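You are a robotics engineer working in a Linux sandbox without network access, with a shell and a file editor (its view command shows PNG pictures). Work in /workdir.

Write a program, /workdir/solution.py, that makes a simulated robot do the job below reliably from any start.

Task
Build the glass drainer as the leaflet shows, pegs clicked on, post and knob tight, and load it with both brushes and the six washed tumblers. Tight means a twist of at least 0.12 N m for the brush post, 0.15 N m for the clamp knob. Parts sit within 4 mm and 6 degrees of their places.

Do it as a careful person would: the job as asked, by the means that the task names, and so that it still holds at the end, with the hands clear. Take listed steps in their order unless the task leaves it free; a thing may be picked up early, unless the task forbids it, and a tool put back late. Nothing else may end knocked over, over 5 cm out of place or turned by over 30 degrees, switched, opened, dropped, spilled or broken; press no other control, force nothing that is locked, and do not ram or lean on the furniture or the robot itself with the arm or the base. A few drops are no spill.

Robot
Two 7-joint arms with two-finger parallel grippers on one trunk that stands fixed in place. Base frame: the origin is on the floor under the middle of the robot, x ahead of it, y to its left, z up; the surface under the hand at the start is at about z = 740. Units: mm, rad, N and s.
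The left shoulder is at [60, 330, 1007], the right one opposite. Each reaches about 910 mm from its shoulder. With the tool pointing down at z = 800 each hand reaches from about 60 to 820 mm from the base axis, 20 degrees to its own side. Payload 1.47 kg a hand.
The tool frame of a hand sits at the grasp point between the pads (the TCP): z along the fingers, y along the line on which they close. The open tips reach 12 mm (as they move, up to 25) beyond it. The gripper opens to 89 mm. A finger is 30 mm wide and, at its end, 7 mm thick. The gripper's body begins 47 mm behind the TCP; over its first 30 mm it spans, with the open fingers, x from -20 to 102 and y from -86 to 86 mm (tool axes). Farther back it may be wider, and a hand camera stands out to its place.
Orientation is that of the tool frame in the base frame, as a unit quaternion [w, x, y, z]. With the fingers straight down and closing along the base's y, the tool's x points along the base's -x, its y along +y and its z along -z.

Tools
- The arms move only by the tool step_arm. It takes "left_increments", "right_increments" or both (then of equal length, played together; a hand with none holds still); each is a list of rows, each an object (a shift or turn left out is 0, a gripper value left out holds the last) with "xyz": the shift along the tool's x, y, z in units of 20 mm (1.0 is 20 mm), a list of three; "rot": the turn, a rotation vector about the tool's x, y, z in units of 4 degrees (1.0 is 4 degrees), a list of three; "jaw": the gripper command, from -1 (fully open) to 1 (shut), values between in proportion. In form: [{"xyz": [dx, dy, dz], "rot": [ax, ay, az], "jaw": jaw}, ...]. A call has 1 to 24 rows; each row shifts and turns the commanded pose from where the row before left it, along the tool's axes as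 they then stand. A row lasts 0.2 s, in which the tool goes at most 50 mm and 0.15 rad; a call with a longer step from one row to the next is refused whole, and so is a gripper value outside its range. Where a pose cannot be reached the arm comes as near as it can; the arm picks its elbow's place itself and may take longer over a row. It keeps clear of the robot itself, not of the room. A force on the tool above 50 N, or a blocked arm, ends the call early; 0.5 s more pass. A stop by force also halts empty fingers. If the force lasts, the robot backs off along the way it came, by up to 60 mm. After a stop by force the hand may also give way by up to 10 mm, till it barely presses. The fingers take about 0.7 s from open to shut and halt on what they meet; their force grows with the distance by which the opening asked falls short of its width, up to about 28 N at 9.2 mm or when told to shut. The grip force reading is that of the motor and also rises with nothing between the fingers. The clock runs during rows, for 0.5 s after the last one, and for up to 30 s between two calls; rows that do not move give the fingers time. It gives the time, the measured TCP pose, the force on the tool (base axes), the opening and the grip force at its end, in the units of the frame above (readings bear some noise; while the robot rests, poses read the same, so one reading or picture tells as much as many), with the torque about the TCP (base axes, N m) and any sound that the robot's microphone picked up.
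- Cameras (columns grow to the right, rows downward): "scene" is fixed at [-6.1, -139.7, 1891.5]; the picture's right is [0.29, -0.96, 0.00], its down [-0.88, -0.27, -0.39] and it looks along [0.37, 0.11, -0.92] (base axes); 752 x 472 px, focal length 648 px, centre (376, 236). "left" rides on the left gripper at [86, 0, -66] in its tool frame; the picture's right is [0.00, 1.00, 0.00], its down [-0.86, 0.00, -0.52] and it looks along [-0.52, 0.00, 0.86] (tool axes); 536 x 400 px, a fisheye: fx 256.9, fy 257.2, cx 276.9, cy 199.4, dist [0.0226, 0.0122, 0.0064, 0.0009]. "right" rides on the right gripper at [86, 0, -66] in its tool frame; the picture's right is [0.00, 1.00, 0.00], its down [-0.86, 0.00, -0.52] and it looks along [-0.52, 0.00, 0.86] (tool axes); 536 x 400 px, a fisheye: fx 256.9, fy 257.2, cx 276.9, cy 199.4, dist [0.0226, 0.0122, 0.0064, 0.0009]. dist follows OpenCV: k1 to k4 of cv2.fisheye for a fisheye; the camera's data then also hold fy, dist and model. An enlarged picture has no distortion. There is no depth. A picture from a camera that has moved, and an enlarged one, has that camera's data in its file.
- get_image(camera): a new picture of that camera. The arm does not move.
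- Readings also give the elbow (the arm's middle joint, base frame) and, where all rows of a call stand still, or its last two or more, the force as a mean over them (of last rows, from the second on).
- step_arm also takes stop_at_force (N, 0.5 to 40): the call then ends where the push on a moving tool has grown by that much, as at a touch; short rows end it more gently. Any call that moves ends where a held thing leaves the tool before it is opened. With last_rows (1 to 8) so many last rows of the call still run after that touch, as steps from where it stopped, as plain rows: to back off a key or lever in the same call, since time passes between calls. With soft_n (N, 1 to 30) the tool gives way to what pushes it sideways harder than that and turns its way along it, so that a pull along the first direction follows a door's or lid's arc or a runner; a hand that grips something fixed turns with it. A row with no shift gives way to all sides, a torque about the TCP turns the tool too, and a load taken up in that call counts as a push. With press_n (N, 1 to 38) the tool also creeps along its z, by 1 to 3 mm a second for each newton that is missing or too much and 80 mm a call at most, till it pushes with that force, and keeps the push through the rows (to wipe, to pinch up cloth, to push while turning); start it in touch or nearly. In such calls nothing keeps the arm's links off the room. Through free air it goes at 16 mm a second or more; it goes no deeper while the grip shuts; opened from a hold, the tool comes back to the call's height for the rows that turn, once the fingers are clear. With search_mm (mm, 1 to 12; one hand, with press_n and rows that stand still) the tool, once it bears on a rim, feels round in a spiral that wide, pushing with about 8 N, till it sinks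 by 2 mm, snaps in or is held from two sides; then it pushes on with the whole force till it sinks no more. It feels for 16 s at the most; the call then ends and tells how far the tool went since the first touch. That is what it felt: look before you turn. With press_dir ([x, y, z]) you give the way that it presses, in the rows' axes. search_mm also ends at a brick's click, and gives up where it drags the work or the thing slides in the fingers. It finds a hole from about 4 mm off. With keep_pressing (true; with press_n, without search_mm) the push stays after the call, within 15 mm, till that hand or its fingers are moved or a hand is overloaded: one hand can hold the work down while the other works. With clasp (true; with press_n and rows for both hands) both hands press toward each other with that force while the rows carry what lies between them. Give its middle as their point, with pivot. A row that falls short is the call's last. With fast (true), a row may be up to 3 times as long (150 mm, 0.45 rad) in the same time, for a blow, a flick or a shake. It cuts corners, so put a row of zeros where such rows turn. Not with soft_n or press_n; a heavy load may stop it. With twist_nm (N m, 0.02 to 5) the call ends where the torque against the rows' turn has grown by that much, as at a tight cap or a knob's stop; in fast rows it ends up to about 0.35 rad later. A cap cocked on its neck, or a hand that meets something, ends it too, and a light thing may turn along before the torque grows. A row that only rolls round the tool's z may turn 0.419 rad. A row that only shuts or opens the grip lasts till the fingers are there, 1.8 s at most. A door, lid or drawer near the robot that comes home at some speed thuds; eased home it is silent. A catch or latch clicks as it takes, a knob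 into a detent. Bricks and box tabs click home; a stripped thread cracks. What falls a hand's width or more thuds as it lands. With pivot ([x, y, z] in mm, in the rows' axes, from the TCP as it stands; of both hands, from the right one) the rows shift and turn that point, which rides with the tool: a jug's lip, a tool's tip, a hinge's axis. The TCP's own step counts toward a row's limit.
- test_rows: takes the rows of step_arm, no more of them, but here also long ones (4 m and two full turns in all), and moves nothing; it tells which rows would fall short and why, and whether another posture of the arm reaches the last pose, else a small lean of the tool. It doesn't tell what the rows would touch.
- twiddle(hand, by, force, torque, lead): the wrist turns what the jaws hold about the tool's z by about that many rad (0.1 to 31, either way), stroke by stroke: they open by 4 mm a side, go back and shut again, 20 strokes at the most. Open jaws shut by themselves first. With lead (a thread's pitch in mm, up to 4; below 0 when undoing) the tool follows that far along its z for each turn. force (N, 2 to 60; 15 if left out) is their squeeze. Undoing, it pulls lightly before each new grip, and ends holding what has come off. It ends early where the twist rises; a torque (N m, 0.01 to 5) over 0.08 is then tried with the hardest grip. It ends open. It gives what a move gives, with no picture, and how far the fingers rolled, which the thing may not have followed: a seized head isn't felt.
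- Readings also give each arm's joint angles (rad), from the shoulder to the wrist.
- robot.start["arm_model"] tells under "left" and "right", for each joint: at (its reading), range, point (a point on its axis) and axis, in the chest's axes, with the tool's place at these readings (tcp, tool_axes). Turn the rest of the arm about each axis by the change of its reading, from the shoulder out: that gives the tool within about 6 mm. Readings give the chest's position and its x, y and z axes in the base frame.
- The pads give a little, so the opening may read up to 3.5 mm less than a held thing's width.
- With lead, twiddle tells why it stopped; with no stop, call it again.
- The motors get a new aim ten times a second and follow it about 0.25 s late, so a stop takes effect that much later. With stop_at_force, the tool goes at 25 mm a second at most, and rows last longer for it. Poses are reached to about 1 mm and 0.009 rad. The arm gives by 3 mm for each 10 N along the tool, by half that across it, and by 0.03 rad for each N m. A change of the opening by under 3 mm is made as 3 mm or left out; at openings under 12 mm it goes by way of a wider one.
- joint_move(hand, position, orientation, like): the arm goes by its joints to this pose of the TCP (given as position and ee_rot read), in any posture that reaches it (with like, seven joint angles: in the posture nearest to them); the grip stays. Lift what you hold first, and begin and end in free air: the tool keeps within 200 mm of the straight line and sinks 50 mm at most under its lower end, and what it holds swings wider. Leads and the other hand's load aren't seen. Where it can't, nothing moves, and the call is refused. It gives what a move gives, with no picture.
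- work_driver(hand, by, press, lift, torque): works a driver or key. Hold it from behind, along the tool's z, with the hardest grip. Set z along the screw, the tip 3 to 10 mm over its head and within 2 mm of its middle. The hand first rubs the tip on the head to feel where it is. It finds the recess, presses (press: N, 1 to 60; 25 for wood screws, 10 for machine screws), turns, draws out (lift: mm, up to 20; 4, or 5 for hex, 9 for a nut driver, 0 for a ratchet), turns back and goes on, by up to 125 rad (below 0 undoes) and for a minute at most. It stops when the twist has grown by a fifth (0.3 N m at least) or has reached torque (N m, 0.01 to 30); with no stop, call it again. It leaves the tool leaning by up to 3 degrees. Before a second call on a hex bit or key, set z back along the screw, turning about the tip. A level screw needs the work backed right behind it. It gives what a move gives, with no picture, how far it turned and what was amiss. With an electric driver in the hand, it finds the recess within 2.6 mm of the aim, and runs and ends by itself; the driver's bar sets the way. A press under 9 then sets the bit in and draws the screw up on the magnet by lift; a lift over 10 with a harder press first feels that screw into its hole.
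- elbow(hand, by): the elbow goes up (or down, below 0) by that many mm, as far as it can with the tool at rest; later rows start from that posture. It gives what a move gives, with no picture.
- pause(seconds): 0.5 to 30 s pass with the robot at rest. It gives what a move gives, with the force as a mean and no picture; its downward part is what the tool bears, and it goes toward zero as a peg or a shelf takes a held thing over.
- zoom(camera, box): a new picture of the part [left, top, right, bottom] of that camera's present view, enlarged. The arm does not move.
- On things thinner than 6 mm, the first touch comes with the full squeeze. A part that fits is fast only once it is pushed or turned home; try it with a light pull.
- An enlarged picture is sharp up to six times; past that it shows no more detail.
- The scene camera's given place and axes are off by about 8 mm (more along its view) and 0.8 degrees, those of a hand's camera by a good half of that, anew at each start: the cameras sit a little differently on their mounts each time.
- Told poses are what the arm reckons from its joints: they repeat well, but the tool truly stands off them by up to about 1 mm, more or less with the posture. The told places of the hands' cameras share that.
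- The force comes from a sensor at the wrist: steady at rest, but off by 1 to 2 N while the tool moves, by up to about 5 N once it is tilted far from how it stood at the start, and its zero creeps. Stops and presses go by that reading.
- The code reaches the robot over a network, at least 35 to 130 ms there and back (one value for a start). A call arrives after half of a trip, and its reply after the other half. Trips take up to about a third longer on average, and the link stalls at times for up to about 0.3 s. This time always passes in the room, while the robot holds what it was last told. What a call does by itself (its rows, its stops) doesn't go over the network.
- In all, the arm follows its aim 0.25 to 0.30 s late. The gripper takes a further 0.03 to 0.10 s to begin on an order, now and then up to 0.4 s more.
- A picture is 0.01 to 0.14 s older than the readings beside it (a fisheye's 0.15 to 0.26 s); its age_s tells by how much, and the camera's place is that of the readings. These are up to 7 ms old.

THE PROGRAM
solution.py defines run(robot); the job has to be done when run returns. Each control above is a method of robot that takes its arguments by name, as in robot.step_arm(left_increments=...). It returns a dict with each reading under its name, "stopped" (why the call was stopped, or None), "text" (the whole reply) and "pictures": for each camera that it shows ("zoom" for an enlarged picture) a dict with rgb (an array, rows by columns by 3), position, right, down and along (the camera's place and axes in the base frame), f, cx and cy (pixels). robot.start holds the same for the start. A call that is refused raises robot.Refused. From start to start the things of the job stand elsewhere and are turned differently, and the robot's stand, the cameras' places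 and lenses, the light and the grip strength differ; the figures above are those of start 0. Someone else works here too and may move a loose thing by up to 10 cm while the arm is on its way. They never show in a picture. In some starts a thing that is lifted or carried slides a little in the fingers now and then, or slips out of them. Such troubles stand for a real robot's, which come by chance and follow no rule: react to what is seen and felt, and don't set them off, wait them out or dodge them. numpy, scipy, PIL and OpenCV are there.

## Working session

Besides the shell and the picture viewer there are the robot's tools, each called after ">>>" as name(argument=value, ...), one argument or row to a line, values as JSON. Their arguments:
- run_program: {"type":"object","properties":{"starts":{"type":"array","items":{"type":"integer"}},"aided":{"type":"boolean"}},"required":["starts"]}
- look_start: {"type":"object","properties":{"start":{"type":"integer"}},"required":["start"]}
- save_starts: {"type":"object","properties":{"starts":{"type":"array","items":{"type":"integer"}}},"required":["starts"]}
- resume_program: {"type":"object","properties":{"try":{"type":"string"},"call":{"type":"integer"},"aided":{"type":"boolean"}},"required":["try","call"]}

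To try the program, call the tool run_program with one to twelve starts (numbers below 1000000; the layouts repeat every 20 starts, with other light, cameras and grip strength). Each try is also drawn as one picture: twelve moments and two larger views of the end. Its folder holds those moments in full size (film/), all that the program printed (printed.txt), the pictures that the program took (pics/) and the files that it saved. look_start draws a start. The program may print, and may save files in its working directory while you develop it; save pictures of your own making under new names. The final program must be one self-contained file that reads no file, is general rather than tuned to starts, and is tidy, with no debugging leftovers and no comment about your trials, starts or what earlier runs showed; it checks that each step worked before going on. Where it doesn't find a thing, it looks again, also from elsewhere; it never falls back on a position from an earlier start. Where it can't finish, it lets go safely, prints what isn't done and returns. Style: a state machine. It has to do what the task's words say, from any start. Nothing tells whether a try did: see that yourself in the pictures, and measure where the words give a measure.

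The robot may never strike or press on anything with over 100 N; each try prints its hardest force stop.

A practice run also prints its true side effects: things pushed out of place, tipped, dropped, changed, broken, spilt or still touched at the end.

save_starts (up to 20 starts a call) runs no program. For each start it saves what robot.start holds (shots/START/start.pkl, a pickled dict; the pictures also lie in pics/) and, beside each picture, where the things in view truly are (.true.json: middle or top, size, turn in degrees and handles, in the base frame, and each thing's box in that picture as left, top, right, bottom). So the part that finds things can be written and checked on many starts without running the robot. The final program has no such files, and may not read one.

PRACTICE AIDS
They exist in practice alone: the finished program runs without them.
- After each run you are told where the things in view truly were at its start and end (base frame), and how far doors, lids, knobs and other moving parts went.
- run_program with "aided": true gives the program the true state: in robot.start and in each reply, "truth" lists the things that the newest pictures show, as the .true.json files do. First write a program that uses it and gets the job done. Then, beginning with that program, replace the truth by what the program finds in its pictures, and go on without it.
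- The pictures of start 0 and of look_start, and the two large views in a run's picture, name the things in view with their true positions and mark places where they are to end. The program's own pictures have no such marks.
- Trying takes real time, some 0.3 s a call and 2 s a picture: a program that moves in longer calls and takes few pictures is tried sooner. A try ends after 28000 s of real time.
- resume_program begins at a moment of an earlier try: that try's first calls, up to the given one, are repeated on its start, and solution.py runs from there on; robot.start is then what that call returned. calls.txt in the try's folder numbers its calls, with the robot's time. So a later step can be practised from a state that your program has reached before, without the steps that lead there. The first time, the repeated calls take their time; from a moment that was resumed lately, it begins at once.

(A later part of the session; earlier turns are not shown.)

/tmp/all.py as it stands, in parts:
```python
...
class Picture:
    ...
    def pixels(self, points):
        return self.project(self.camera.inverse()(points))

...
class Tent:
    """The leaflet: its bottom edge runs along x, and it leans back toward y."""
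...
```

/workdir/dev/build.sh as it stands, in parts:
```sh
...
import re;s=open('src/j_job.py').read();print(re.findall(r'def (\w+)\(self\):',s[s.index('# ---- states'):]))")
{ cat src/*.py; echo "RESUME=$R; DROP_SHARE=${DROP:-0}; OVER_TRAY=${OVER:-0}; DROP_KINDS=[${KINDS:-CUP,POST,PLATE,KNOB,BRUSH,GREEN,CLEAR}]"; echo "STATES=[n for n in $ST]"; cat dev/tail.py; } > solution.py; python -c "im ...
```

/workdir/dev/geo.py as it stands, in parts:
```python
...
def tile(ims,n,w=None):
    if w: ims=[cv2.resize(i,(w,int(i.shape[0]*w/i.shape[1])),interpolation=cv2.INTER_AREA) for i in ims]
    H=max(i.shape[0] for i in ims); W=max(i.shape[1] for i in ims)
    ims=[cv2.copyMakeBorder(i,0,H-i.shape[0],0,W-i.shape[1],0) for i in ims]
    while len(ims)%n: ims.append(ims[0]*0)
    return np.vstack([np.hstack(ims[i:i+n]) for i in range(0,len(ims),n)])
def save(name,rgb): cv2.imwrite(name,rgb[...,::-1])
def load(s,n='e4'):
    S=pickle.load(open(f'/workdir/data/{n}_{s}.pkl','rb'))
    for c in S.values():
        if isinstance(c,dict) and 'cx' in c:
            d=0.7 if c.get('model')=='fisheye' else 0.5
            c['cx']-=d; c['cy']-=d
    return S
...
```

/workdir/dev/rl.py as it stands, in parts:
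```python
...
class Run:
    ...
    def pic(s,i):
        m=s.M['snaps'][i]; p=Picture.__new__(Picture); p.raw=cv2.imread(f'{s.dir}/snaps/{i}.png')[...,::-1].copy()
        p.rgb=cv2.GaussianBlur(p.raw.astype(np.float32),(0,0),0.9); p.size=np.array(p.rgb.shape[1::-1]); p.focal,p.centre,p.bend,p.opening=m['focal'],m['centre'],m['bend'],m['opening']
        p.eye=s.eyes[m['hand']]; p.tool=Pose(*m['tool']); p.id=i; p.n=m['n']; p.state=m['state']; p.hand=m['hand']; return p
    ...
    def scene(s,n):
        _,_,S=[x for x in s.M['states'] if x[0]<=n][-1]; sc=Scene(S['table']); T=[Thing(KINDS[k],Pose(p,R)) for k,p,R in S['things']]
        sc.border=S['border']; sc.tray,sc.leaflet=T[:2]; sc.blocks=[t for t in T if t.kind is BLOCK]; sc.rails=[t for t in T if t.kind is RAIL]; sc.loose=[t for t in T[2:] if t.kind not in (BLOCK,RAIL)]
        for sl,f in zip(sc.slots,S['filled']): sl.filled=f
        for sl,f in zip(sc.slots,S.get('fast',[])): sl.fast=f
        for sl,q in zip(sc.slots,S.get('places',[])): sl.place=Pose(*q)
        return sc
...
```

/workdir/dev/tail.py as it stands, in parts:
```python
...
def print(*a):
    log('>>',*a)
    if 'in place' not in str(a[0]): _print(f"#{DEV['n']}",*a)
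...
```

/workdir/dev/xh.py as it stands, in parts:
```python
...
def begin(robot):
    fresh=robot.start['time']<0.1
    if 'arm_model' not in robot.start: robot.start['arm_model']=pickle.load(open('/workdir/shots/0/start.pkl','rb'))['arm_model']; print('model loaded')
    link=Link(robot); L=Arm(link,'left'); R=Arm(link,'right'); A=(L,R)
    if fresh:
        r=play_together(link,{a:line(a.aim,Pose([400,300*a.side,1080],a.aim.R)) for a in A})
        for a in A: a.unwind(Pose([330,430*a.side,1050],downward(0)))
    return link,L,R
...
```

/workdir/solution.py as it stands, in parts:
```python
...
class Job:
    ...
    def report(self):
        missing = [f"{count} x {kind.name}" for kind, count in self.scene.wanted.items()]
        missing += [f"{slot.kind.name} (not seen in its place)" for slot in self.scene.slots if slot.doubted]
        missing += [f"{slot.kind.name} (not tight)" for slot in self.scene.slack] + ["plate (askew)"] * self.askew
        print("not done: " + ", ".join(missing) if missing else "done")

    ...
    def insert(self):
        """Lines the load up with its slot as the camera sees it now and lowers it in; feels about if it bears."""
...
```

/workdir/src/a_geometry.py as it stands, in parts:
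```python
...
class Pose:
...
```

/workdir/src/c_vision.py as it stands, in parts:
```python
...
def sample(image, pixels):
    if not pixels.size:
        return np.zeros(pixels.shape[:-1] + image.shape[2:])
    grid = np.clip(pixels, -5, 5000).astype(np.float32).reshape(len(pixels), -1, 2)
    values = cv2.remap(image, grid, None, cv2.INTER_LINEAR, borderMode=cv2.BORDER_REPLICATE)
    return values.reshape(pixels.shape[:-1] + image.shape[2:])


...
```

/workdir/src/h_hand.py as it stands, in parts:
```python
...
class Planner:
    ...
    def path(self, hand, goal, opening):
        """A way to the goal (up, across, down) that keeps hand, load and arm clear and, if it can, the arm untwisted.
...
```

```bash
cd /workdir; cat src/d_parts.py src/e_finding.py
```

```text
# --------------------------------------------------------------------------- shapes and parts

FLOOR = 10.8
STUDS = np.array([[-125.1 + 82.05 * i, side * 43.0, FLOOR] for side in (1, -1) for i in range(3)])
RINGS = np.array([[124.7, side * 54.3, FLOOR] for side in (1, -1)])
THREAD = np.array([124.7, 0, FLOOR])
SPREAD, LET_GO = 22.0, 14.0


class Solid:
    """A solid of revolution about z, given by (radius, height) from the bottom up."""

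    MARGIN = 130

    def __init__(self, *profile):
        self.profile = np.array(profile, float)
        self.radii, self.heights = self.profile.T + [[0], [1e-6]] * np.arange(len(profile))
        self.length = self.heights[-1]

    def radius(self, height):
        return np.interp(height, self.heights, self.radii, left=0, right=0)

    @cached_property
    def distances(self):
        """Signed distances over radius and height, every half millimetre."""
        radius, height = np.meshgrid(np.arange(0, self.radii.max() + self.MARGIN, 0.5),
                                     np.arange(-self.MARGIN, self.length + self.MARGIN, 0.5), indexing="ij")
        inside = radius < self.radius(height)
        return (ndimage.distance_transform_edt(~inside) - ndimage.distance_transform_edt(inside)) / 2

    def distance(self, points):
        cells = np.hypot(points[..., 0], points[..., 1]), points[..., 2] + self.MARGIN
        return self.distances[tuple(np.clip(2 * cell + 0.5, 0, size - 1).astype(int)
                                    for cell, size in zip(cells, self.distances.shape))]

    @cached_property
    def skin(self):
        heights = np.unique(np.r_[self.heights, np.arange(self.heights[0], self.length, 12.0)])
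        return np.vstack([circle(height * Z, self.radius(height), 12)[0] for height in heights])

    def outline(self, eye):
        """The rims and flanks that graze the sight lines from the eye."""
        parts = []
        for radius, height in self.profile:
            points, tangents = circle(height * Z, radius, int(np.clip(2 * radius, 12, 40)))
            parts.append((points, tangents * np.sign(eye[2] - height)))
        out, away = unit(flat(eye)), max(norm(flat(eye)), 1e-6)
        for (r0, h0), (r1, h1) in zip(self.profile, self.profile[1:]):
            cosine = (r0 + (r1 - r0) * (eye[2] - h0) / (h1 - h0)) / away if h1 - h0 > 3 else 1
            for sense in (1, -1) if abs(cosine) < 1 else ():
                spoke = cosine * out + sense * np.sqrt(1 - cosine ** 2) * cross(Z, out)
                ends = [r0 * spoke + h0 * Z, r1 * spoke + h1 * Z][::sense]
                parts.append(segments((*ends, 1 + int((h1 - h0) / 4))))
        points, tangents = joined(*parts)
        probes = points[:, None] + unit(points - eye)[:, None] * np.sinh(np.linspace(-5, 5, 90))[:, None] * 1.5
        buried = np.hypot(probes[..., 0], probes[..., 1]) < self.radius(probes[..., 2]) - 0.05
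        return points[~buried.any(1)], tangents[~buried.any(1)]

    def sketch(self, middles, axes):
        """For many poses in a camera's frame: a few points and tangents on the flanks and the end rims."""
        middles, axes = np.float32(middles)[:, None], np.float32(axes)[:, None]
        side = np.float32(unit(cross(axes, middles)))
        frames = np.concatenate([side, cross(axes, side), axes], axis=1)
        heights = np.tile(np.linspace(0.1, 0.9, 5) * self.length, 2)
        flanks = np.outer(self.radius(heights) * np.repeat([1, -1], 5), X) + np.outer(heights, Z), np.tile(Z, (10, 1))
        ends = [circle(height * Z, radius, max(3, int(radius / 3))) for radius, height in self.profile[[0, -1]]]
        points, tangents = joined(flanks, *ends)
        return middles + np.float32(points - self.length / 2 * Z) @ frames, np.float32(tangents) @ frames

    def depth(self, axes):
        """How far its lowest point is under its middle."""
        return (self.radii * np.hypot(*axes.T[:2])[:, None] - (self.heights - self.length / 2) * axes[:, 2:]).max(1)

    @property
    def inverted(self):
        return Pose(self.length * Z, turn(np.pi * Y))

    def lying(self, first, second):
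        """How it rests on a level top when these two points of its profile bear."""
        (r0, h0), (r1, h1) = self.profile[[first, second]]
        dip = np.arctan2(r0 - r1, h1 - h0)
        return Pose((r0 * np.cos(dip) + h0 * np.sin(dip)) * Z, turn((np.pi / 2 + dip) * Y))


class Slab:
    """A box with its length along x; holes are given by x and radius."""

    def __init__(self, length, width, bottom, top, holes=()):
        self.middle = (bottom + top) / 2 * Z
        self.half = np.array([length, width, top - bottom]) / 2
        self.length, self.holes = top, holes

    def distance(self, points):
        return box_distance(points, self.middle, self.half)

    @cached_property
    def skin(self):
        return box_points(np.c_[self.middle - self.half, self.middle + self.half], 12)

    def outline(self, eye):
        """Seen from above: of each side the top edge, or the bottom edge where that side faces the eye."""
        points, tangents = rectangle(*2 * self.half[:2], self.length, 6)
        facing = ((eye - points) * cross(tangents, Z)).sum(1) > 0
        points[facing] -= 2 * self.half[2] * Z
        parts = [(points, tangents)]
        for x, radius in self.holes:
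            centre = x * X + self.length * Z
            points, tangents = circle(centre, -radius, 24)
            near = (points - centre) @ unit(flat(eye - centre)) > 0.3 * radius
            parts.append((points[near], tangents[near]))
        return joined(*parts)


def box_distance(points, middle, half):
    beyond = np.abs(points - middle) - half
    return np.linalg.norm(np.maximum(beyond, 0), axis=-1) + np.minimum(beyond.max(-1), 0)


class TrayShape(Slab):
    """Its x points to the brush end."""

    def covers(self, points):
        return np.all(np.abs(points[..., :2]) < self.half[:2], axis=-1)

    def distance(self, points):
        outer = super().distance(points)
        hollow = box_distance(points, (FLOOR + 50) * Z, [self.half[0] - 8, self.half[1] - 8, 50])
        studs = box_distance(points[..., None, :], np.vstack([STUDS, THREAD]), [4, 4, 13]).min(-1)
        return np.minimum(np.maximum(outer, -hollow), studs)

    def outline(self, eye):
        points, tangents = rectangle(*2 * self.half[:2], self.length, 9)
        far = ((eye - points) * cross(tangents, Z)).sum(1) < 0
        return points[far], tangents[far]


class Tent:
    """The leaflet: its bottom edge runs along x, and it leans back toward y."""

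    FRONT, RIDGE, BACK = np.array([[0, -97.5, 0], [0, 47.5, 260], [0, 97.5, 0]])
    HALF = 210 * X
    length = RIDGE[2]
    skin = np.linspace(np.linspace([FRONT, BACK] - HALF, [FRONT, BACK] + HALF, 12),
                       np.linspace([RIDGE] - HALF, [RIDGE] + HALF, 12), 8).reshape(-1, 3)

    def distance(self, points):
        front = (points - self.RIDGE) @ unit(cross(X, self.RIDGE - self.FRONT))
        back = (points - self.RIDGE) @ unit(cross(self.RIDGE - self.BACK, X))
        return np.max([front, back, np.abs(points[..., 0]) - self.HALF[0], points[..., 2] - self.length], axis=0)

    def outline(self, eye):
        left, right, rise = self.FRONT - self.HALF, self.FRONT + self.HALF, (self.RIDGE - self.FRONT) / 2
        return segments((left + rise, left, 10), (left, right, 30), (right, right + rise, 10))


class Grip:
    """The fingers across a part's axis, pitched from straight down that axis, with the tips bite mm past it."""

    def __init__(self, width, height, bite, pitch, spread=SPREAD):
        R = downward(0, pitch)
        self.width, self.bite, self.pitch, self.opening = width, bite, pitch, min(width + spread, FULL_OPENING)
        self.play, self.risk = 3.5, 0
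        self.pose = Pose(height * Z + (bite - tip_reach(width)) * R[:, 2], R)


class Snatch(Grip):
    """A last resort for a lying part: a grip that is lifted and swung about the vertical. Any hold will do."""

    def __init__(self, width, height, pitch, rest, lift, angle):
        super().__init__(width, height, 15, pitch * DEG)
        up = rest.R[2]
        self.pose = Pose(height * Z + lift * up, turn(angle * up)) @ self.pose.shifted(-height * Z)
        self.play, self.risk = width - 3, 120


def both_ways(degrees):
    return sorted({sign * angle * DEG for angle in degrees for sign in (1, -1)}, key=abs)


def grips(width, low, bite, *degrees):
    """Grips that leave the part free below the height low."""
    return [Grip(width, low + bite * max(np.cos(pitch), 0) + 15 * abs(np.sin(pitch)), bite, pitch)
            for pitch in both_ways(degrees)]


def across(width, height, *degrees):
    """Grips at that height which serve to turn a lying part round, or to get it out of a corner."""
    return [Grip(width, height, 10 if width < 45 else 15, pitch, 12) for pitch in both_ways(degrees)]


class Kind:
    """A kind of thing.

    It is found by its colour (on the painted part of its shape) and by edges of its tint, in one of its rests.
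    It is fitted with the tool pitched by tilt at most, and stands up by itself when let go at up to lean.
    """

    def __init__(self, name, shape, colour, tint, painted=None, rests=(), grips=(), tilt=0, lean=0):
        self.name, self.shape, self.colour, self.tint, self.painted = name, shape, colour, tint, painted or shape
        self.rests, self.grips, self.tilt, self.lean = [Pose(), *rests], grips, tilt * DEG, lean * DEG
        self.spins = [Pose(R=turn(angle * DEG * Z)) for angle in range(0, 360, 15 if isinstance(shape, Solid) else 180)]


HANDLE = ((4.4, 66), (10.7, 75), (10.7, 84), (15.4, 84), (15.4, 86.7), (8.7, 86.7), (8.7, 120), (7, 121.2))
PEG_SHAPE = Solid((20.9, 0), (20.9, 3), (6.8, 14), (6.8, 54), (4.8, 57))
PEG_LYING = PEG_SHAPE.lying(1, 3)
POST_SHAPE = Solid((13.8, 0), (13.8, 3), (10, 11), (10, 104.7), (3.9, 104.7), (3.9, 123.8))
BRUSH_SHAPE = Solid((10.4, 0), (10.4, 44.7), (2, 44.7), (2, 66), *HANDLE)
CUP_SHAPE = Solid((20.9, 0), (20.9, 21))
KNOB_SHAPE = Solid((15, 0), (15.5, 1), (15.5, 16.2), (12.9, 18.6))
TUMBLER_SHAPE = Solid((29.4, 0), (23.6, 80.5), (22, 82))
TUMBLER_LYING = TUMBLER_SHAPE.lying(0, 1)

TRAY = Kind("tray", TrayShape(339.6, 183.7, 0, 18), "white", BRIGHT)
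LEAFLET = Kind("leaflet", Tent(), "any", BRIGHT, painted=Slab(420, 195, -2, 2))
BLOCK = Kind("block", Slab(175.5, 52, 0, 40), "wood", None)
RIM = Kind("piece of the tray's rim", Slab(36, 7, 0, 18), "white", None)
RING = Kind("piece of a ring on the tray", Slab(14, 3, 10, 14), "white", None)
RAIL = Kind("rail", Slab(12, 50, -13, 0), "wood", None)
PEG = Kind("peg", PEG_SHAPE, "black", DARK_OR_GREY, rests=[PEG_LYING], tilt=26, lean=23,
           grips=grips(13.8, 17, 7, 0, 12, 25, 70, 78, 85, 95, 105)
           + across(41.8, 1.5, 120, 135, 150, 165)
           + [Snatch(40, 1.5, 154, PEG_LYING, 7, angle) for angle in both_ways((18, 33, 48))]
           + [Snatch(60, 28, 154, PEG_LYING, 7, angle) for angle in both_ways((70, 90, 110))])
CUP = Kind("cup", CUP_SHAPE, "orange", WARM, rests=[CUP_SHAPE.lying(0, 1)],
           grips=grips(41.7, 10, 12, 0, 15, 30, 45, 60) + across(41.7, 10, 90, 120), tilt=46)
POST = Kind("post", POST_SHAPE, "any", None, rests=[POST_SHAPE.lying(1, 3)],
            grips=grips(19.6, 75, 15, 0, 15, 30, 60, 75, 90, 120), tilt=8)
PLATE = Kind("plate", Slab(147.5, 37.5, 0, 6.5, ((-54, 12), (54, 12))), "dull", DARK_OR_GREY, rests=[Pose(13 * Z)],
             grips=grips(38, -4, 8, 0, 12, 24, 36), tilt=37)
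KNOB = Kind("knob", KNOB_SHAPE, "black", DARK_OR_GREY, rests=[KNOB_SHAPE.lying(1, 2)],
            grips=grips(32, 4, 12, 0, 15, 30, 45, 60) + across(32, 9, 90, 120), tilt=8)
BRUSH = Kind("brush", BRUSH_SHAPE, "red", None, painted=Solid(*HANDLE), rests=[BRUSH_SHAPE.lying(0, 6)],
             grips=grips(17.4, 92, 15, 0, 15, 30, 45, 60, 75, 90) + across(30.8, 85, 90, 115, 135), tilt=76)
GREEN, CLEAR = (Kind(colour + " tumbler", TUMBLER_SHAPE, colour, None, tilt=61,
                     rests=[TUMBLER_SHAPE.inverted, TUMBLER_LYING],
                     grips=grips(50.5, 55, 15, 0, 15, 30, 45, 60) + across(56, 20, 120, 135, 150)
                     + [grip for height in range(12, 80, 10) for grip in across(60 - height / 7, height, 75, 90)]
                     + [Snatch(82, 40.5, 92, TUMBLER_LYING, 18, angle) for angle in both_ways([90])])
                for colour in ("green", "clear"))


# --------------------------------------------------------------------------- finding things

class Thing:
    def __init__(self, kind, pose, score=0.0, support=0.0):
        self.kind, self.pose, self.score, self.support = kind, pose, score, support

    @property
    def middle(self):
        return self.pose(self.kind.shape.length / 2 * Z)

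    @property
    def upright(self):
        return self.pose.axis[2] > 0.9

    @property
    def skin(self):
        return self.pose(self.kind.shape.skin)

    @property
    def bounds(self):
        return self.skin.min(0) - 2, self.skin.max(0) + 6

    def distance(self, points):
        return self.kind.shape.distance((points - self.pose.p) @ self.pose.R)


ON_TOP, ASKEW = (20, 20, 0.01, 0.01, 0.01, 15), (20, 20, 3, 5, 5, 15)


def fit_pose(kind, pose, pictures, error=8.0, freedom=ON_TOP, frame=None, riders=()):
    """Lays the outline on the pictures' edges, from a pose that is off by up to error (mm); gives pose and support.

    The thing is shifted along the frame's first two axes and turned about the third. The freedom tells how far it may
    go along and about each of the three (mm, degrees). Riders are parts that are fixed to it: kind, place and picture.
    """
    frame = frame or Pose(pose(kind.shape.length / 2 * Z))
    local = frame.inverse() @ pose

    def nudged(x):
        return frame @ Pose(x[:3], turn(x[3:] * DEG)) @ local

    sights, scales = [], []
    for part, place, picture in [(kind, Pose(), picture) for picture in pictures] + list(riders):
        points, tangents = part.shape.outline((pose @ place).inverse()(picture.camera.p))
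        sight = Sight(picture, lambda x, camera=picture.camera.inverse(): camera @ nudged(x),
                      lambda eye, outline=(place(points), tangents @ place.R.T): outline, part.tint, picture.hidden)
        points = sight.trace(np.zeros(6), 4)[0]
        if len(points) > 10:
            sights.append(sight)
            scales.append(picture.focal[0] / np.linalg.norm(pose(points) - picture.camera.p, axis=1).min())
    if not sights:
        return pose, 0.0
    span = np.linspace(-error, error, 2 * min(12, int(error * max(scales) / 1.3) + 1) + 1)
    shifts = np.stack(np.meshgrid(span, span, [0]), -1).reshape(-1, 3)
    lever = np.hypot(*local(kind.shape.skin).T[:2]).max()
    symmetric = isinstance(kind.shape, Solid) and abs(local.axis[2]) > 0.99
    angles = np.zeros(1) if symmetric else np.linspace(-error, error, len(span) // 2 | 1) / lever / DEG
    moves = shifts @ frame.R.T
    contrast = np.array([sum(scale ** 2 * sight.contrast(np.r_[np.zeros(5), angle], moves @ sight.picture.camera.R)
                             for sight, scale in zip(sights, scales)) for angle in angles])
    contrast *= 1 - 0.05 * ((shifts ** 2).sum(1) + (angles[:, None] * DEG * lever) ** 2) / error ** 2
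    angle, shift = np.unravel_index(contrast.argmax(), contrast.shape)
    x = fit(np.r_[shifts[shift], 0, 0, angles[angle]], sights, np.geomspace(max(3.0, 3 * max(scales)), 2.0, 4),
            freedom, np.zeros(6))
    supports = [sight.support(x, max(1.2, 0.8 * scale)) for sight, scale in zip(sights, scales)]
    return nudged(x), float(np.average(supports, weights=np.square(scales)))


def trawl(kind, pictures, spots):
    """Tries a round part's outline in every attitude over the spots, follows up the best leads, gives the best fit."""
    shape, chance = kind.shape, np.random.default_rng(0)

    def evidence(middles, axes, slack):
        sketches = (shape.sketch(picture.camera.inverse()(middles), axes @ picture.camera.R) for picture in pictures)
        return sum(picture.edge_evidence(*sketch, slack) for picture, sketch in zip(pictures, sketches))

    def follow(middle, axis):
        for slack in (5, 4, 3, 3, 2, 2, 1):
            middles = middle + slack * chance.normal(size=(1500, 3)) * [0.8, 0.8, 0.5]
            axes = unit(axis + 1.6 * slack / max(shape.length, 50) * chance.normal(size=(1500, 3)))
            best = np.argsort(-evidence(middles, axes, slack))[:12]
            middle, axis = middles[best].mean(0), unit(axes[best].mean(0))
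        return middle, axis

    def fitted(middle, axis, error):
        pose = Pose(middle - axis * shape.length / 2, turn(bearing(axis) * Z) @ turn(np.arccos(axis[2]) * Y))
        return fit_pose(kind, pose, pictures, error, ASKEW)

    axes = np.array([np.sqrt(1 - z * z) * heading(2.4 * i) + z * Z for i, z in enumerate(np.linspace(1, -1, 120))])
    middles = (spots[:, None] + np.outer(shape.depth(axes) + 3, Z)).reshape(-1, 3)
    axes = np.tile(axes, (len(spots), 1))
    batches = np.array_split(np.arange(len(axes)), 6)
    scores = np.concatenate([evidence(middles[batch], axes[batch], 5) for batch in batches])
    leads = []
    for _ in range(10):
        best = scores.argmax()
        leads += [fitted(middles[best], axes[best], 9), fitted(*follow(middles[best], axes[best]), 3)]
        apart = np.linalg.norm(middles - middles[best], axis=1) + 40 * np.linalg.norm(axes - axes[best], axis=1)
        scores[apart < 30] = -np.inf
    pose, support = fit_pose(kind, max(leads, key=lambda lead: lead[1])[0], pictures, 3, ASKEW)
    return Thing(kind, pose, 0.6, support)


def correlate(layers, stencils, yaws):
    """For each yaw: the sum over the layers of their correlation with the turned stencils."""
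    (rows, columns), size = layers[0].shape, len(stencils[0])
    shape, middle = [fft.next_fast_len(n + size, True) for n in (rows, columns)], size // 2
    spectra = fft.rfft2(np.float32(layers), shape)
    for yaw in yaws:
        turning = cv2.getRotationMatrix2D((middle, middle), yaw / DEG + 180, 1)
        turned = np.float32([cv2.warpAffine(stencil, turning, (size, size)) for stencil in stencils])
        padded = fft.irfft2((spectra * fft.rfft2(turned, shape)).sum(0), shape)
        yield padded[middle:middle + rows, middle:middle + columns]


class Chart:
    """A grid over the table on which the pictures vote for colours, level by level."""

    LEVELS = 0, 5, 10, 15, 20, 30, 40, 50, 60, 75, 85, 100, 115

    def __init__(self, pictures, table, low, high, step):
        self.pictures, self.step, self.allowed = pictures, step, True
        self.cells = np.stack(np.meshgrid(np.arange(low[0], high[0], step), np.arange(low[1], high[1], step), [table],
                                          indexing="ij"), -1)[:, :, 0]
        self.views, self.tallies = {}, {}

    def view(self, height):
        if height not in self.views:
            self.views[height] = []
            for picture in self.pictures:
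                rays = self.cells + height * Z - picture.camera.p
                pixels = picture.project(rays @ picture.camera.R).astype(np.float32)
                nearness = 400 * rays[..., 2] / (rays ** 2).sum(-1)
                weight = picture.inside(pixels) * (1 - sample(picture.hidden, pixels)) * nearness ** 2
                self.views[height].append((picture, pixels, weight.astype(np.float32)))
        return self.views[height]

    def votes(self, colour, height):
        if (colour, height) not in self.tallies:
            view = self.view(height)
            total = sum(weight * sample(picture.colours[colour], pixels) for picture, pixels, weight in view)
            self.tallies[colour, height] = total / (sum(weight for _, _, weight in view) + 0.01)
        return self.tallies[colour, height] * self.allowed

    def stencils(self, kind, rest, skin):
        """For some levels: weights that count the colour inside the thing, and against it in a band around it."""
        low, high = skin[:, 2].min(), skin[:, 2].max()
        shares = (0.12, 0.37, 0.63, 0.88) if isinstance(kind.shape, Solid) else (0.3, 0.9)
        heights = sorted({min(self.LEVELS, key=lambda z: abs(low + share * (high - low) - z)) for share in shares})
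        count = int((np.hypot(*skin.T[:2]).max() + 14) / self.step)
        span = self.step * np.arange(-count, count + 1)
        points = np.stack(np.meshgrid(span, span, heights, indexing="ij"), -1)
        distance = kind.painted.distance((points - rest.p) @ rest.R)
        inside, band = ramp(distance, 1, -2), ramp(distance, 2, 5) * ramp(distance, 13, 9)
        return dict(zip(heights, np.moveaxis(inside / inside.sum() - 0.7 * band / band.sum(), -1, 0)))

    def candidates(self, kind, rest, count):
        """The best places for a thing that rests in this way."""
        skin = rest(kind.painted.skin)
        stencils = self.stencils(kind, rest, skin)
        whole = np.pi if isinstance(kind.painted, Slab) else 2 * np.pi * (abs(rest.axis[2]) < 0.99)
        yaws = np.linspace(0, whole, 1 + int(whole * np.hypot(*skin.T[:2]).max() / 12), endpoint=False)
        layers = [self.votes(kind.colour, height) for height in stencils]
        scores = np.array(list(correlate(layers, list(stencils.values()), yaws)))
        best = scores.max(0)
        peaks = np.argwhere((best == ndimage.maximum_filter(best, int(28 / self.step) | 1)) & (best > 0.15))
        return [Thing(kind, Pose(self.cells[i, j], turn(yaws[scores[:, i, j].argmax()] * Z)) @ rest, best[i, j])
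                for i, j in sorted(peaks, key=lambda cell: -best[tuple(cell)])[:count]]

    def table_border(self):
        """The corners of the table's outline, anticlockwise."""
        labels, _ = ndimage.label(ndimage.binary_opening(self.votes("table", 0) > 0.6, iterations=2))
        cells = np.argwhere((labels > 0) & (np.bincount(labels.ravel())[labels] > (80 / self.step) ** 2))
        return self.cells[tuple(cv2.convexHull(cells)[:, 0].T)]
```

```bash
cd /workdir; rm -f tmp/*.png; ls shots/3/pics | head; python - <<'E'
import cv2,numpy as np,glob
ims=[]
for s in range(20):
    f=sorted(glob.glob(f'/workdir/shots/{s}/pics/*scene.png'))[0]
    im=cv2.imread(f); ims.append(cv2.resize(im[0:110,190:510],None,fx=1.25,fy=1.25,interpolation=cv2.INTER_CUBIC))
rows=[np.hstack(ims[i:i+4]) for i in range(0,20,4)]
cv2.imwrite('tmp/leaf.png',np.clip(np.vstack(rows)*1.4,0,255).astype(np.uint8))
E
```

```text
000_left.json
000_left.png
000_right.json
000_right.png
000_scene.json
000_scene.png
```

View /workdir/tmp/leaf.png

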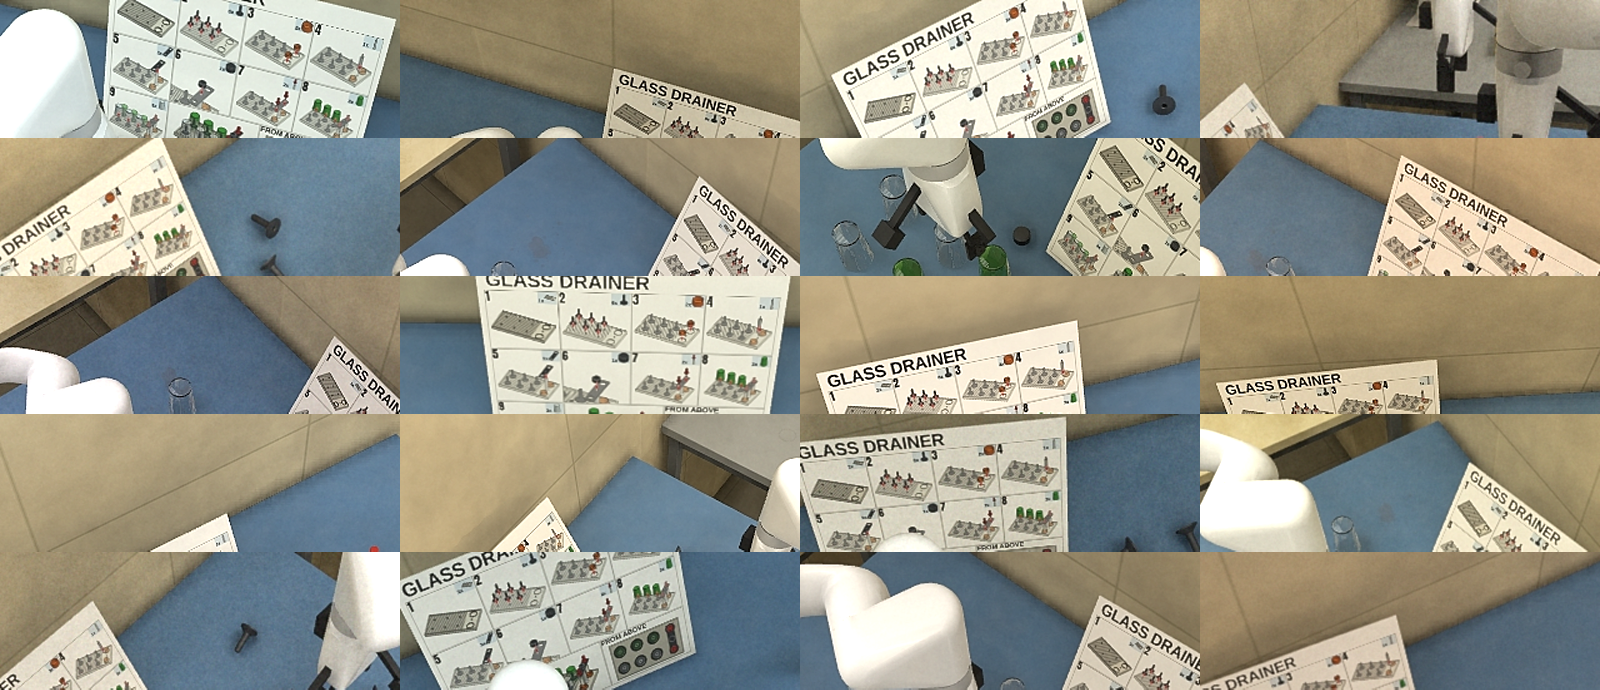

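```bash
cd /workdir/dev; cat rl.py | head -40; ls ../runs | tail -75 | tr '\n' ' '
```

```text
from lib import *
from t2 import over
KINDS={k.name:k for k in (TRAY,LEAFLET,BLOCK,RAIL,PEG,CUP,POST,PLATE,KNOB,BRUSH,GREEN,CLEAR)}
class Run:
    def __init__(s,pat):
        s.dir=sorted(glob.glob('/workdir/runs/'+pat+'*'))[-1]; s.M=pickle.load(open(s.dir+'/meta.pkl','rb')); s.eyes={}
        for h,e in s.M['eyes'].items():
            E=Eye.__new__(Eye); E.told,E.mount,E.table=Pose(*e[:2]),Pose(*e[2:4]),e[4]; s.eyes[h]=E
    def pic(s,i):
        m=s.M['snaps'][i]; p=Picture.__new__(Picture); p.raw=cv2.imread(f'{s.dir}/snaps/{i}.png')[...,::-1].copy()
        p.rgb=cv2.GaussianBlur(p.raw.astype(np.float32),(0,0),0.9); p.size=np.array(p.rgb.shape[1::-1]); p.focal,p.centre,p.bend,p.opening=m['focal'],m['centre'],m['bend'],m['opening']
        p.eye=s.eyes[m['hand']]; p.tool=Pose(*m['tool']); p.id=i; p.n=m['n']; p.state=m['state']; p.hand=m['hand']; return p
    def fit(s,i):
        f=s.M['fits'][i]; return KINDS[f['kind']],Pose(*f['pose']),Pose(*f['out']),[s.pic(j) for j in f['pics']],f
    def show(s,i,k=1.5):
        kind,a,b,P,f=s.fit(i); im=over(P[0],[Thing(kind,b)],k); cv2.putText(im,f"{i} {kind.name} {f['state']} {f['sup']:.2f}",(5,15),0,0.5,(255,255,255),1); return im
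    def scene(s,n):
        _,_,S=[x for x in s.M['states'] if x[0]<=n][-1]; sc=Scene(S['table']); T=[Thing(KINDS[k],Pose(p,R)) for k,p,R in S['things']]
        sc.border=S['border']; sc.tray,sc.leaflet=T[:2]; sc.blocks=[t for t in T if t.kind is BLOCK]; sc.rails=[t for t in T if t.kind is RAIL]; sc.loose=[t for t in T[2:] if t.kind not in (BLOCK,RAIL)]
        for sl,f in zip(sc.slots,S['filled']): sl.filled=f
        for sl,f in zip(sc.slots,S.get('fast',[])): sl.fast=f
        for sl,q in zip(sc.slots,S.get('places',[])): sl.place=Pose(*q)
        return sc
if __name__=='__main__':
    R=Run(sys.argv[1]); ims=[R.show(int(i),1.2) for i in sys.argv[2:]]; save('/workdir/tmp/a.png',tile(ims,min(3,int(np.ceil(len(ims)**0.5)))))
009_start15 009_start16 009_start17 009_start18 009_start19 010_start0 010_start20 011_start20 012_start20 013_start20 014_start21 014_start22 014_start23 014_start24 014_start25 014_start26 014_start27 014_start28 014_start29 014_start30 015_start31 015_start32 015_start33 015_start34 015_start35 015_start36 015_start37 015_start38 015_start39 015_start40 016_start20 017_start20 018_start20 019_start41 021_start41 022_start41 023_start41 024_start9 025_start9 026_start42 026_start55 026_start56 027_start43 027_start46 027_start58 028_start58 029_start58 030_start42 031_start42 032_start42 033_start42 034_start42 035_start42 036_start42 037_start42 038_start42 039_start44 039_start45 039_start47 039_start60 040_start47 041_start48 041_start49 041_start50 041_start51 041_start52 041_start53 042_start50 043_start50 044_start54 044_start57 044_start59 044_start61 044_start69 044_start75 
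```

```bash
cd /workdir/dev; rm -f ../tmp/*.png; cat > lf.py <<'E'
from rl import *
ims={}
for d in sorted(glob.glob('/workdir/runs/*'),reverse=True):
    n=int(d.split('start')[1])%20
    if n in ims or not os.path.exists(d+'/meta.pkl') or not os.path.exists(d+'/snaps/7.png'): continue
    try:
        R=Run(os.path.basename(d)); S=[x for x in R.M['states'] if x[1]=='choose'][0][2]; L=Pose(*S['things'][1][1:])
    except Exception as e: continue
    if R.M['snaps'][0]['state']!='survey': continue
    u,v=np.meshgrid(np.linspace(40,210,250),np.linspace(0.36,0,150))
    pts=L(u[...,None]*X+Tent.FRONT+v[...,None]*(Tent.RIDGE-Tent.FRONT)); best=None
    for i in range(8):
        p=R.pic(i); px=p.pixels(pts).astype(np.float32)
        if (px.min((0,1))>0).all() and (px.max((0,1))<p.size).all():
            a=cv2.contourArea(np.float32([px[0,0],px[0,-1],px[-1,-1],px[-1,0]]))*(1-sample(p.hidden,px).mean())**4
            if not best or a>best[0]: best=(a,cv2.remap(p.raw,px[...,0],px[...,1],cv2.INTER_CUBIC))
    if best:
        im=np.clip(best[1]*(230/np.percentile(best[1],95,axis=(0,1))),0,255).astype(np.uint8).copy(); cv2.putText(im,str(n),(3,18),0,0.6,(0,0,255),2); ims[n]=im
print(sorted(ims)); save('/workdir/tmp/a.png',tile([ims[k] for k in sorted(ims)],5))
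E
python lf.py
```

```text
[0, 1, 2, 3, 4, 5, 6, 7, 8, 9, 10, 11, 12, 13, 14, 15, 16, 17, 18, 19]
```

View /workdir/tmp/a.png

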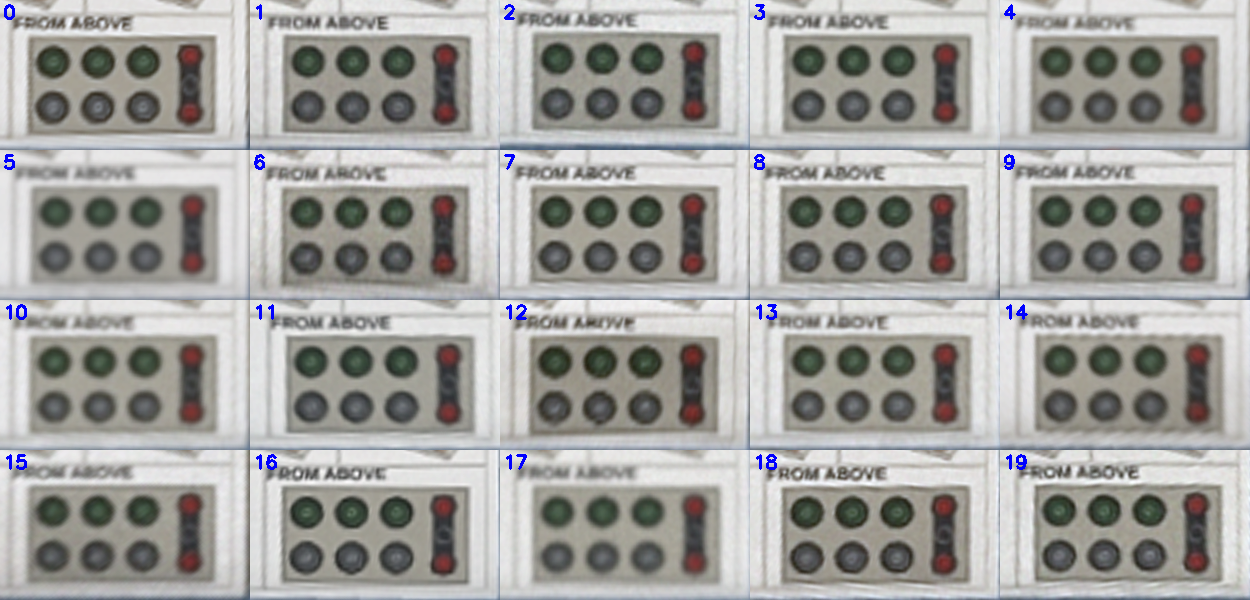

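```bash
cd /workdir; cat src/*.py > solution.py; python - <<'E'
import runpy, numpy as np, sys
sys.path.insert(0,'/workdir/dev')
g=runpy.run_path('/workdir/solution.py')
import pickle
class R:
    class Refused(Exception): pass
    start=pickle.load(open('/workdir/shots/0/start.pkl','rb'))
J=g['Job'](R()); J.askew=np.bool_(True); J.report()
for s in J.scene.slots: s.filled=s.fast=True
J.askew=np.bool_(False); J.report()
E
cp solution.py dev/clean_0120.py
```

```text
not done: 6 x peg, 2 x cup, 1 x post, 1 x plate, 1 x knob, 2 x brush, 3 x green tumbler, 3 x clear tumbler, plate (askew)
done
```

>>> run_program(
  starts=[62,63,64,65,66,78],
)

```text
start 62: the program ran to its end; ended at 1478 s after 659 calls; force stops 0; side effects: none; picture: runs/045_start62/film.png
truly, at the start (base frame, mm): 
truly, at the end (base frame, mm): drainer base middle [480.0, 38.0, 751.0], turned -88.0 degrees; washed tumbler middle [525.0, 2.0, 793.0], turned -2.0 degrees; washed tumbler middle [521.0, 83.0, 793.0], turned -100.0 degrees; washed tumbler middle [518.0, 166.0, 793.0], turned -57.0 degrees; washed tumbler middle [435.0, 80.0, 793.0], turned -109.0 degrees; washed tumbler middle [438.0, -4.0, 793.0], turned 17.0 degrees; washed tumbler middle [433.0, 162.0, 793.0], turned -39.0 degrees; brush arm middle [485.0, -86.0, 861.0], turned -87.0 degrees; drip cup middle [540.0, -84.0, 763.0], turned 102.0 degrees; glass brush middle [538.0, -83.0, 842.0], turned -32.0 degrees; drip cup middle [432.0, -88.0, 763.0], turned -19.0 degrees; glass brush middle [432.0, -87.0, 842.0], turned -27.0 degrees; draining peg middle [439.0, -3.0, 781.0], turned -7.0 degrees; brush post middle [486.0, -87.0, 814.0], turned -73.0 degrees; clamp knob middle [486.0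, -87.0, 875.0], turned -104.0 degrees; arm rest middle [335.0, 376.0, 746.0], turned -77.0 degrees
looking for the peg again
setback in carry: the right arm did not get there: stopped in row 6 (right hand): the held thing left the tool; the commanded pose is now the measured one
post tightened to 0.30 N m
knob tightened to 0.31 N m
the plate's holes are 1.0 mm off their places
the clear tumbler has slid in the fingers
done

start 63: the program ran to its end; ended at 1308 s after 599 calls; force stops 0; side effects: none; picture: runs/045_start63/film.png
truly, at the start (base frame, mm): 
truly, at the end (base frame, mm): drainer base middle [600.0, -49.0, 751.0], turned -90.0 degrees; washed tumbler middle [643.0, -88.0, 793.0], turned -154.0 degrees; washed tumbler middle [642.0, 76.0, 793.0], turned -89.0 degrees; washed tumbler middle [643.0, -6.0, 793.0], turned -117.0 degrees; washed tumbler middle [557.0, -5.0, 793.0], turned -88.0 degrees; washed tumbler middle [557.0, -87.0, 793.0], turned -103.0 degrees; washed tumbler middle [559.0, 75.0, 793.0], turned -67.0 degrees; brush arm middle [599.0, -174.0, 861.0], turned -90.0 degrees; drip cup middle [653.0, -174.0, 763.0], turned 154.0 degrees; glass brush middle [652.0, -174.0, 842.0], turned -83.0 degrees; drip cup middle [545.0, -174.0, 763.0], turned 115.0 degrees; glass brush middle [545.0, -174.0, 842.0], turned -117.0 degrees; draining peg middle [557.0, -88.0, 781.0], turned -19.0 degrees; brush post middle [600.0, -174.0, 814.0], turned -60.0 degrees; clamp knob middle [600.0, -174.0, 875.0], turned 161.0 degrees; parts block middle [463.0, -383.0, 760.0], turned -91.0 degrees
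looking for the peg again
post tightened to 0.29 N m
knob tightened to 0.39 N m
the plate's holes are 1.8 mm off their places
done

start 64: the program ran to its end; ended at 1399 s after 625 calls; force stops 0; side effects: none; picture: runs/045_start64/film.png
truly, at the start (base frame, mm): 
truly, at the end (base frame, mm): drainer base middle [495.0, -12.0, 751.0], turned -88.0 degrees; washed tumbler middle [540.0, -49.0, 793.0], turned -29.0 degrees; washed tumbler middle [536.0, 32.0, 793.0], turned -94.0 degrees; washed tumbler middle [533.0, 116.0, 793.0], turned -76.0 degrees; washed tumbler middle [454.0, -51.0, 793.0], turned -150.0 degrees; washed tumbler middle [450.0, 31.0, 793.0], turned -86.0 degrees; washed tumbler middle [449.0, 111.0, 793.0], turned -35.0 degrees; brush arm middle [500.0, -136.0, 861.0], turned -88.0 degrees; drip cup middle [445.0, -138.0, 763.0], turned -85.0 degrees; glass brush middle [554.0, -133.0, 842.0], turned 115.0 degrees; drip cup middle [554.0, -135.0, 763.0], turned 84.0 degrees; glass brush middle [446.0, -138.0, 842.0], turned 137.0 degrees; draining peg middle [454.0, -52.0, 781.0], turned 172.0 degrees; brush post middle [499.0, -137.0, 814.0], turned -73.0 degrees; clamp knob middle [499.0, -137.0, 875.0], turned 66.0 degrees
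looking for the peg again
setback in approach: the left arm did not get there: out of reach
post tightened to 0.30 N m
knob tightened to 0.34 N m
the plate's holes are 1.0 mm off their places
done

start 65: the program ran to its end; ended at 1514 s after 689 calls; force stops 0; side effects: none; picture: runs/045_start65/film.png
truly, at the start (base frame, mm): 
truly, at the end (base frame, mm): drainer base middle [600.0, -63.0, 751.0], turned -84.0 degrees; washed tumbler middle [647.0, -98.0, 793.0], turned 63.0 degrees; washed tumbler middle [637.0, -16.0, 793.0], turned -100.0 degrees; washed tumbler middle [629.0, 66.0, 793.0], turned -67.0 degrees; washed tumbler middle [552.0, -24.0, 793.0], turned -24.0 degrees; washed tumbler middle [561.0, -106.0, 793.0], turned -70.0 degrees; washed tumbler middle [543.0, 57.0, 793.0], turned -39.0 degrees; brush arm middle [614.0, -187.0, 861.0], turned -84.0 degrees; drip cup middle [668.0, -182.0, 763.0], turned -134.0 degrees; glass brush middle [667.0, -181.0, 842.0], turned 120.0 degrees; drip cup middle [559.0, -193.0, 763.0], turned -64.0 degrees; glass brush middle [561.0, -191.0, 842.0], turned -123.0 degrees; draining peg middle [561.0, -107.0, 781.0], turned 134.0 degrees; brush post middle [613.0, -188.0, 814.0], turned -40.0 degrees; clamp knob middle [613.0, -188.0, 875.0], turned 18.0 degrees; parts block middle [499.0, -405.0, 760.0], turned -85.0 degrees
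post tightened to 0.30 N m
knob tightened to 0.35 N m
the plate's holes are 0.5 mm off their places
setback in carry: the left arm did not get there: stopped in row 6 (left hand): the held thing left the tool; the commanded pose is now the measured one
setback in carry: the left arm did not get there: stopped in row 5 (left hand): the held thing left the tool; the commanded pose is now the measured one
done

start 66: the program ran to its end; ended at 1360 s after 599 calls; force stops 0; side effects: none; picture: runs/045_start66/film.png
truly, at the start (base frame, mm): 
truly, at the end (base frame, mm): drainer base middle [455.0, -57.0, 751.0], turned 101.0 degrees; washed tumbler middle [406.0, -24.0, 793.0], turned -136.0 degrees; washed tumbler middle [435.0, -188.0, 793.0], turned -120.0 degrees; washed tumbler middle [420.0, -107.0, 793.0], turned -119.0 degrees; washed tumbler middle [504.0, -91.0, 793.0], turned -69.0 degrees; washed tumbler middle [519.0, -172.0, 793.0], turned -53.0 degrees; washed tumbler middle [489.0, -11.0, 793.0], turned -64.0 degrees; brush arm middle [432.0, 66.0, 861.0], turned -80.0 degrees; drip cup middle [485.0, 76.0, 763.0], turned -3.0 degrees; glass brush middle [485.0, 75.0, 842.0], turned -159.0 degrees; drip cup middle [379.0, 55.0, 763.0], turned 106.0 degrees; glass brush middle [379.0, 57.0, 842.0], turned 7.0 degrees; draining peg middle [490.0, -11.0, 781.0], turned 48.0 degrees; brush post middle [431.0, 66.0, 814.0], turned -80.0 degrees; clamp knob middle [431.0, 66.0, 875.0], turned -159.0 degrees; parts block middle [341.0, -366.0, 760.0], turned -95.0 degrees
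post tightened to 0.31 N m
knob tightened to 0.34 N m
the plate's holes are 1.0 mm off their places
done

start 78: the program ran to its end; ended at 1453 s after 640 calls; force stops 0; side effects: none; picture: runs/045_start78/film.png
truly, at the start (base frame, mm): 
truly, at the end (base frame, mm): drainer base middle [493.0, 98.0, 751.0], turned 107.0 degrees; washed tumbler middle [441.0, 125.0, 793.0], turned 168.0 degrees; washed tumbler middle [487.0, -34.0, 793.0], turned -70.0 degrees; washed tumbler middle [462.0, 45.0, 793.0], turned -104.0 degrees; washed tumbler middle [522.0, 150.0, 793.0], turned -123.0 degrees; washed tumbler middle [545.0, 70.0, 793.0], turned -54.0 degrees; washed tumbler middle [570.0, -9.0, 793.0], turned -31.0 degrees; brush arm middle [457.0, 218.0, 861.0], turned -74.0 degrees; drip cup middle [405.0, 201.0, 763.0], turned 105.0 degrees; glass brush middle [508.0, 233.0, 842.0], turned 30.0 degrees; drip cup middle [509.0, 232.0, 763.0], turned 84.0 degrees; glass brush middle [404.0, 204.0, 842.0], turned 139.0 degrees; draining peg middle [523.0, 147.0, 781.0], turned -130.0 degrees; brush post middle [457.0, 218.0, 814.0], turned -45.0 degrees; clamp knob middle [457.0, 218.0, 875.0], turned 89.0 degrees; arm rest middle [371.0, 448.0, 746.0], turned -85.0 degrees
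the peg has slid in the fingers
setback in approach: the left arm did not get there: out of reach
looking for the peg again
post tightened to 0.32 N m
knob tightened to 0.31 N m
the plate's holes are 1.4 mm off their places
done
```

```bash
cd /workdir; ls runs/045_start64; for s in 64 78; do echo "-- $s"; head -c 600 runs/045_start$s/calls.txt; grep -n -i "reach" runs/045_start$s/calls.txt | cut -c1-300; done; cat runs/045_start64/printed.txt | head -20
```

```text
calls.txt
film
film.png
pics
printed.txt
solution.py
-- 64
1 5.5 s step_arm
2 7.5 s step_arm
3 13.0 s step_arm
4 15.0 s step_arm
5 17.0 s joint_move
6 19.8 s step_arm
7 21.1 s pause
8 21.1 s get_image
9 21.3 s get_image
10 23.3 s step_arm
11 24.6 s pause
12 24.7 s get_image
13 25.2 s get_image
14 27.6 s step_arm
15 28.9 s pause
16 29.0 s get_image
17 29.4 s get_image
18 32.1 s step_arm
19 33.4 s pause
20 33.4 s get_image
21 33.5 s get_image
22 35.8 s step_arm
23 40.8 s step_arm
24 42.1 s pause
25 42.2 s zoom
26 47.5 s step_arm
27 48.8 s pause
28 48.9 s zoom
29 53.8 s step_arm
30 69.2 s step_arm
31 70.5 s pause
32 70.6 s zoom
33 76.1 s step_arm
34 77.7-- 78
1 6.0 s step_arm
2 8.1 s step_arm
3 9.6 s joint_move
4 15.1 s step_arm
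5 17.1 s step_arm
6 18.8 s joint_move
7 21.6 s step_arm
8 22.9 s pause
9 23.0 s get_image
10 23.5 s get_image
11 25.6 s step_arm
12 26.9 s pause
13 27.0 s get_image
14 27.3 s get_image
15 29.8 s step_arm
16 31.1 s pause
17 31.1 s get_image
18 31.2 s get_image
19 33.9 s step_arm
20 35.2 s pause
21 35.2 s get_image
22 35.3 s get_image
23 37.6 s step_arm
24 48.1 s step_arm
25 49.4 s pause
26 49.4 s zoom
27 54.9 s step_arm
28 56.1 s pause
29 56.2 s zoom
30 60.8 s step_arm
31 73.6 s step_arm
32 74.9 s pause
33 75.0 s zoom
34 80.looking for the peg again
setback in approach: the left arm did not get there: out of reach
post tightened to 0.30 N m
knob tightened to 0.34 N m
the plate's holes are 1.0 mm off their places
done
```

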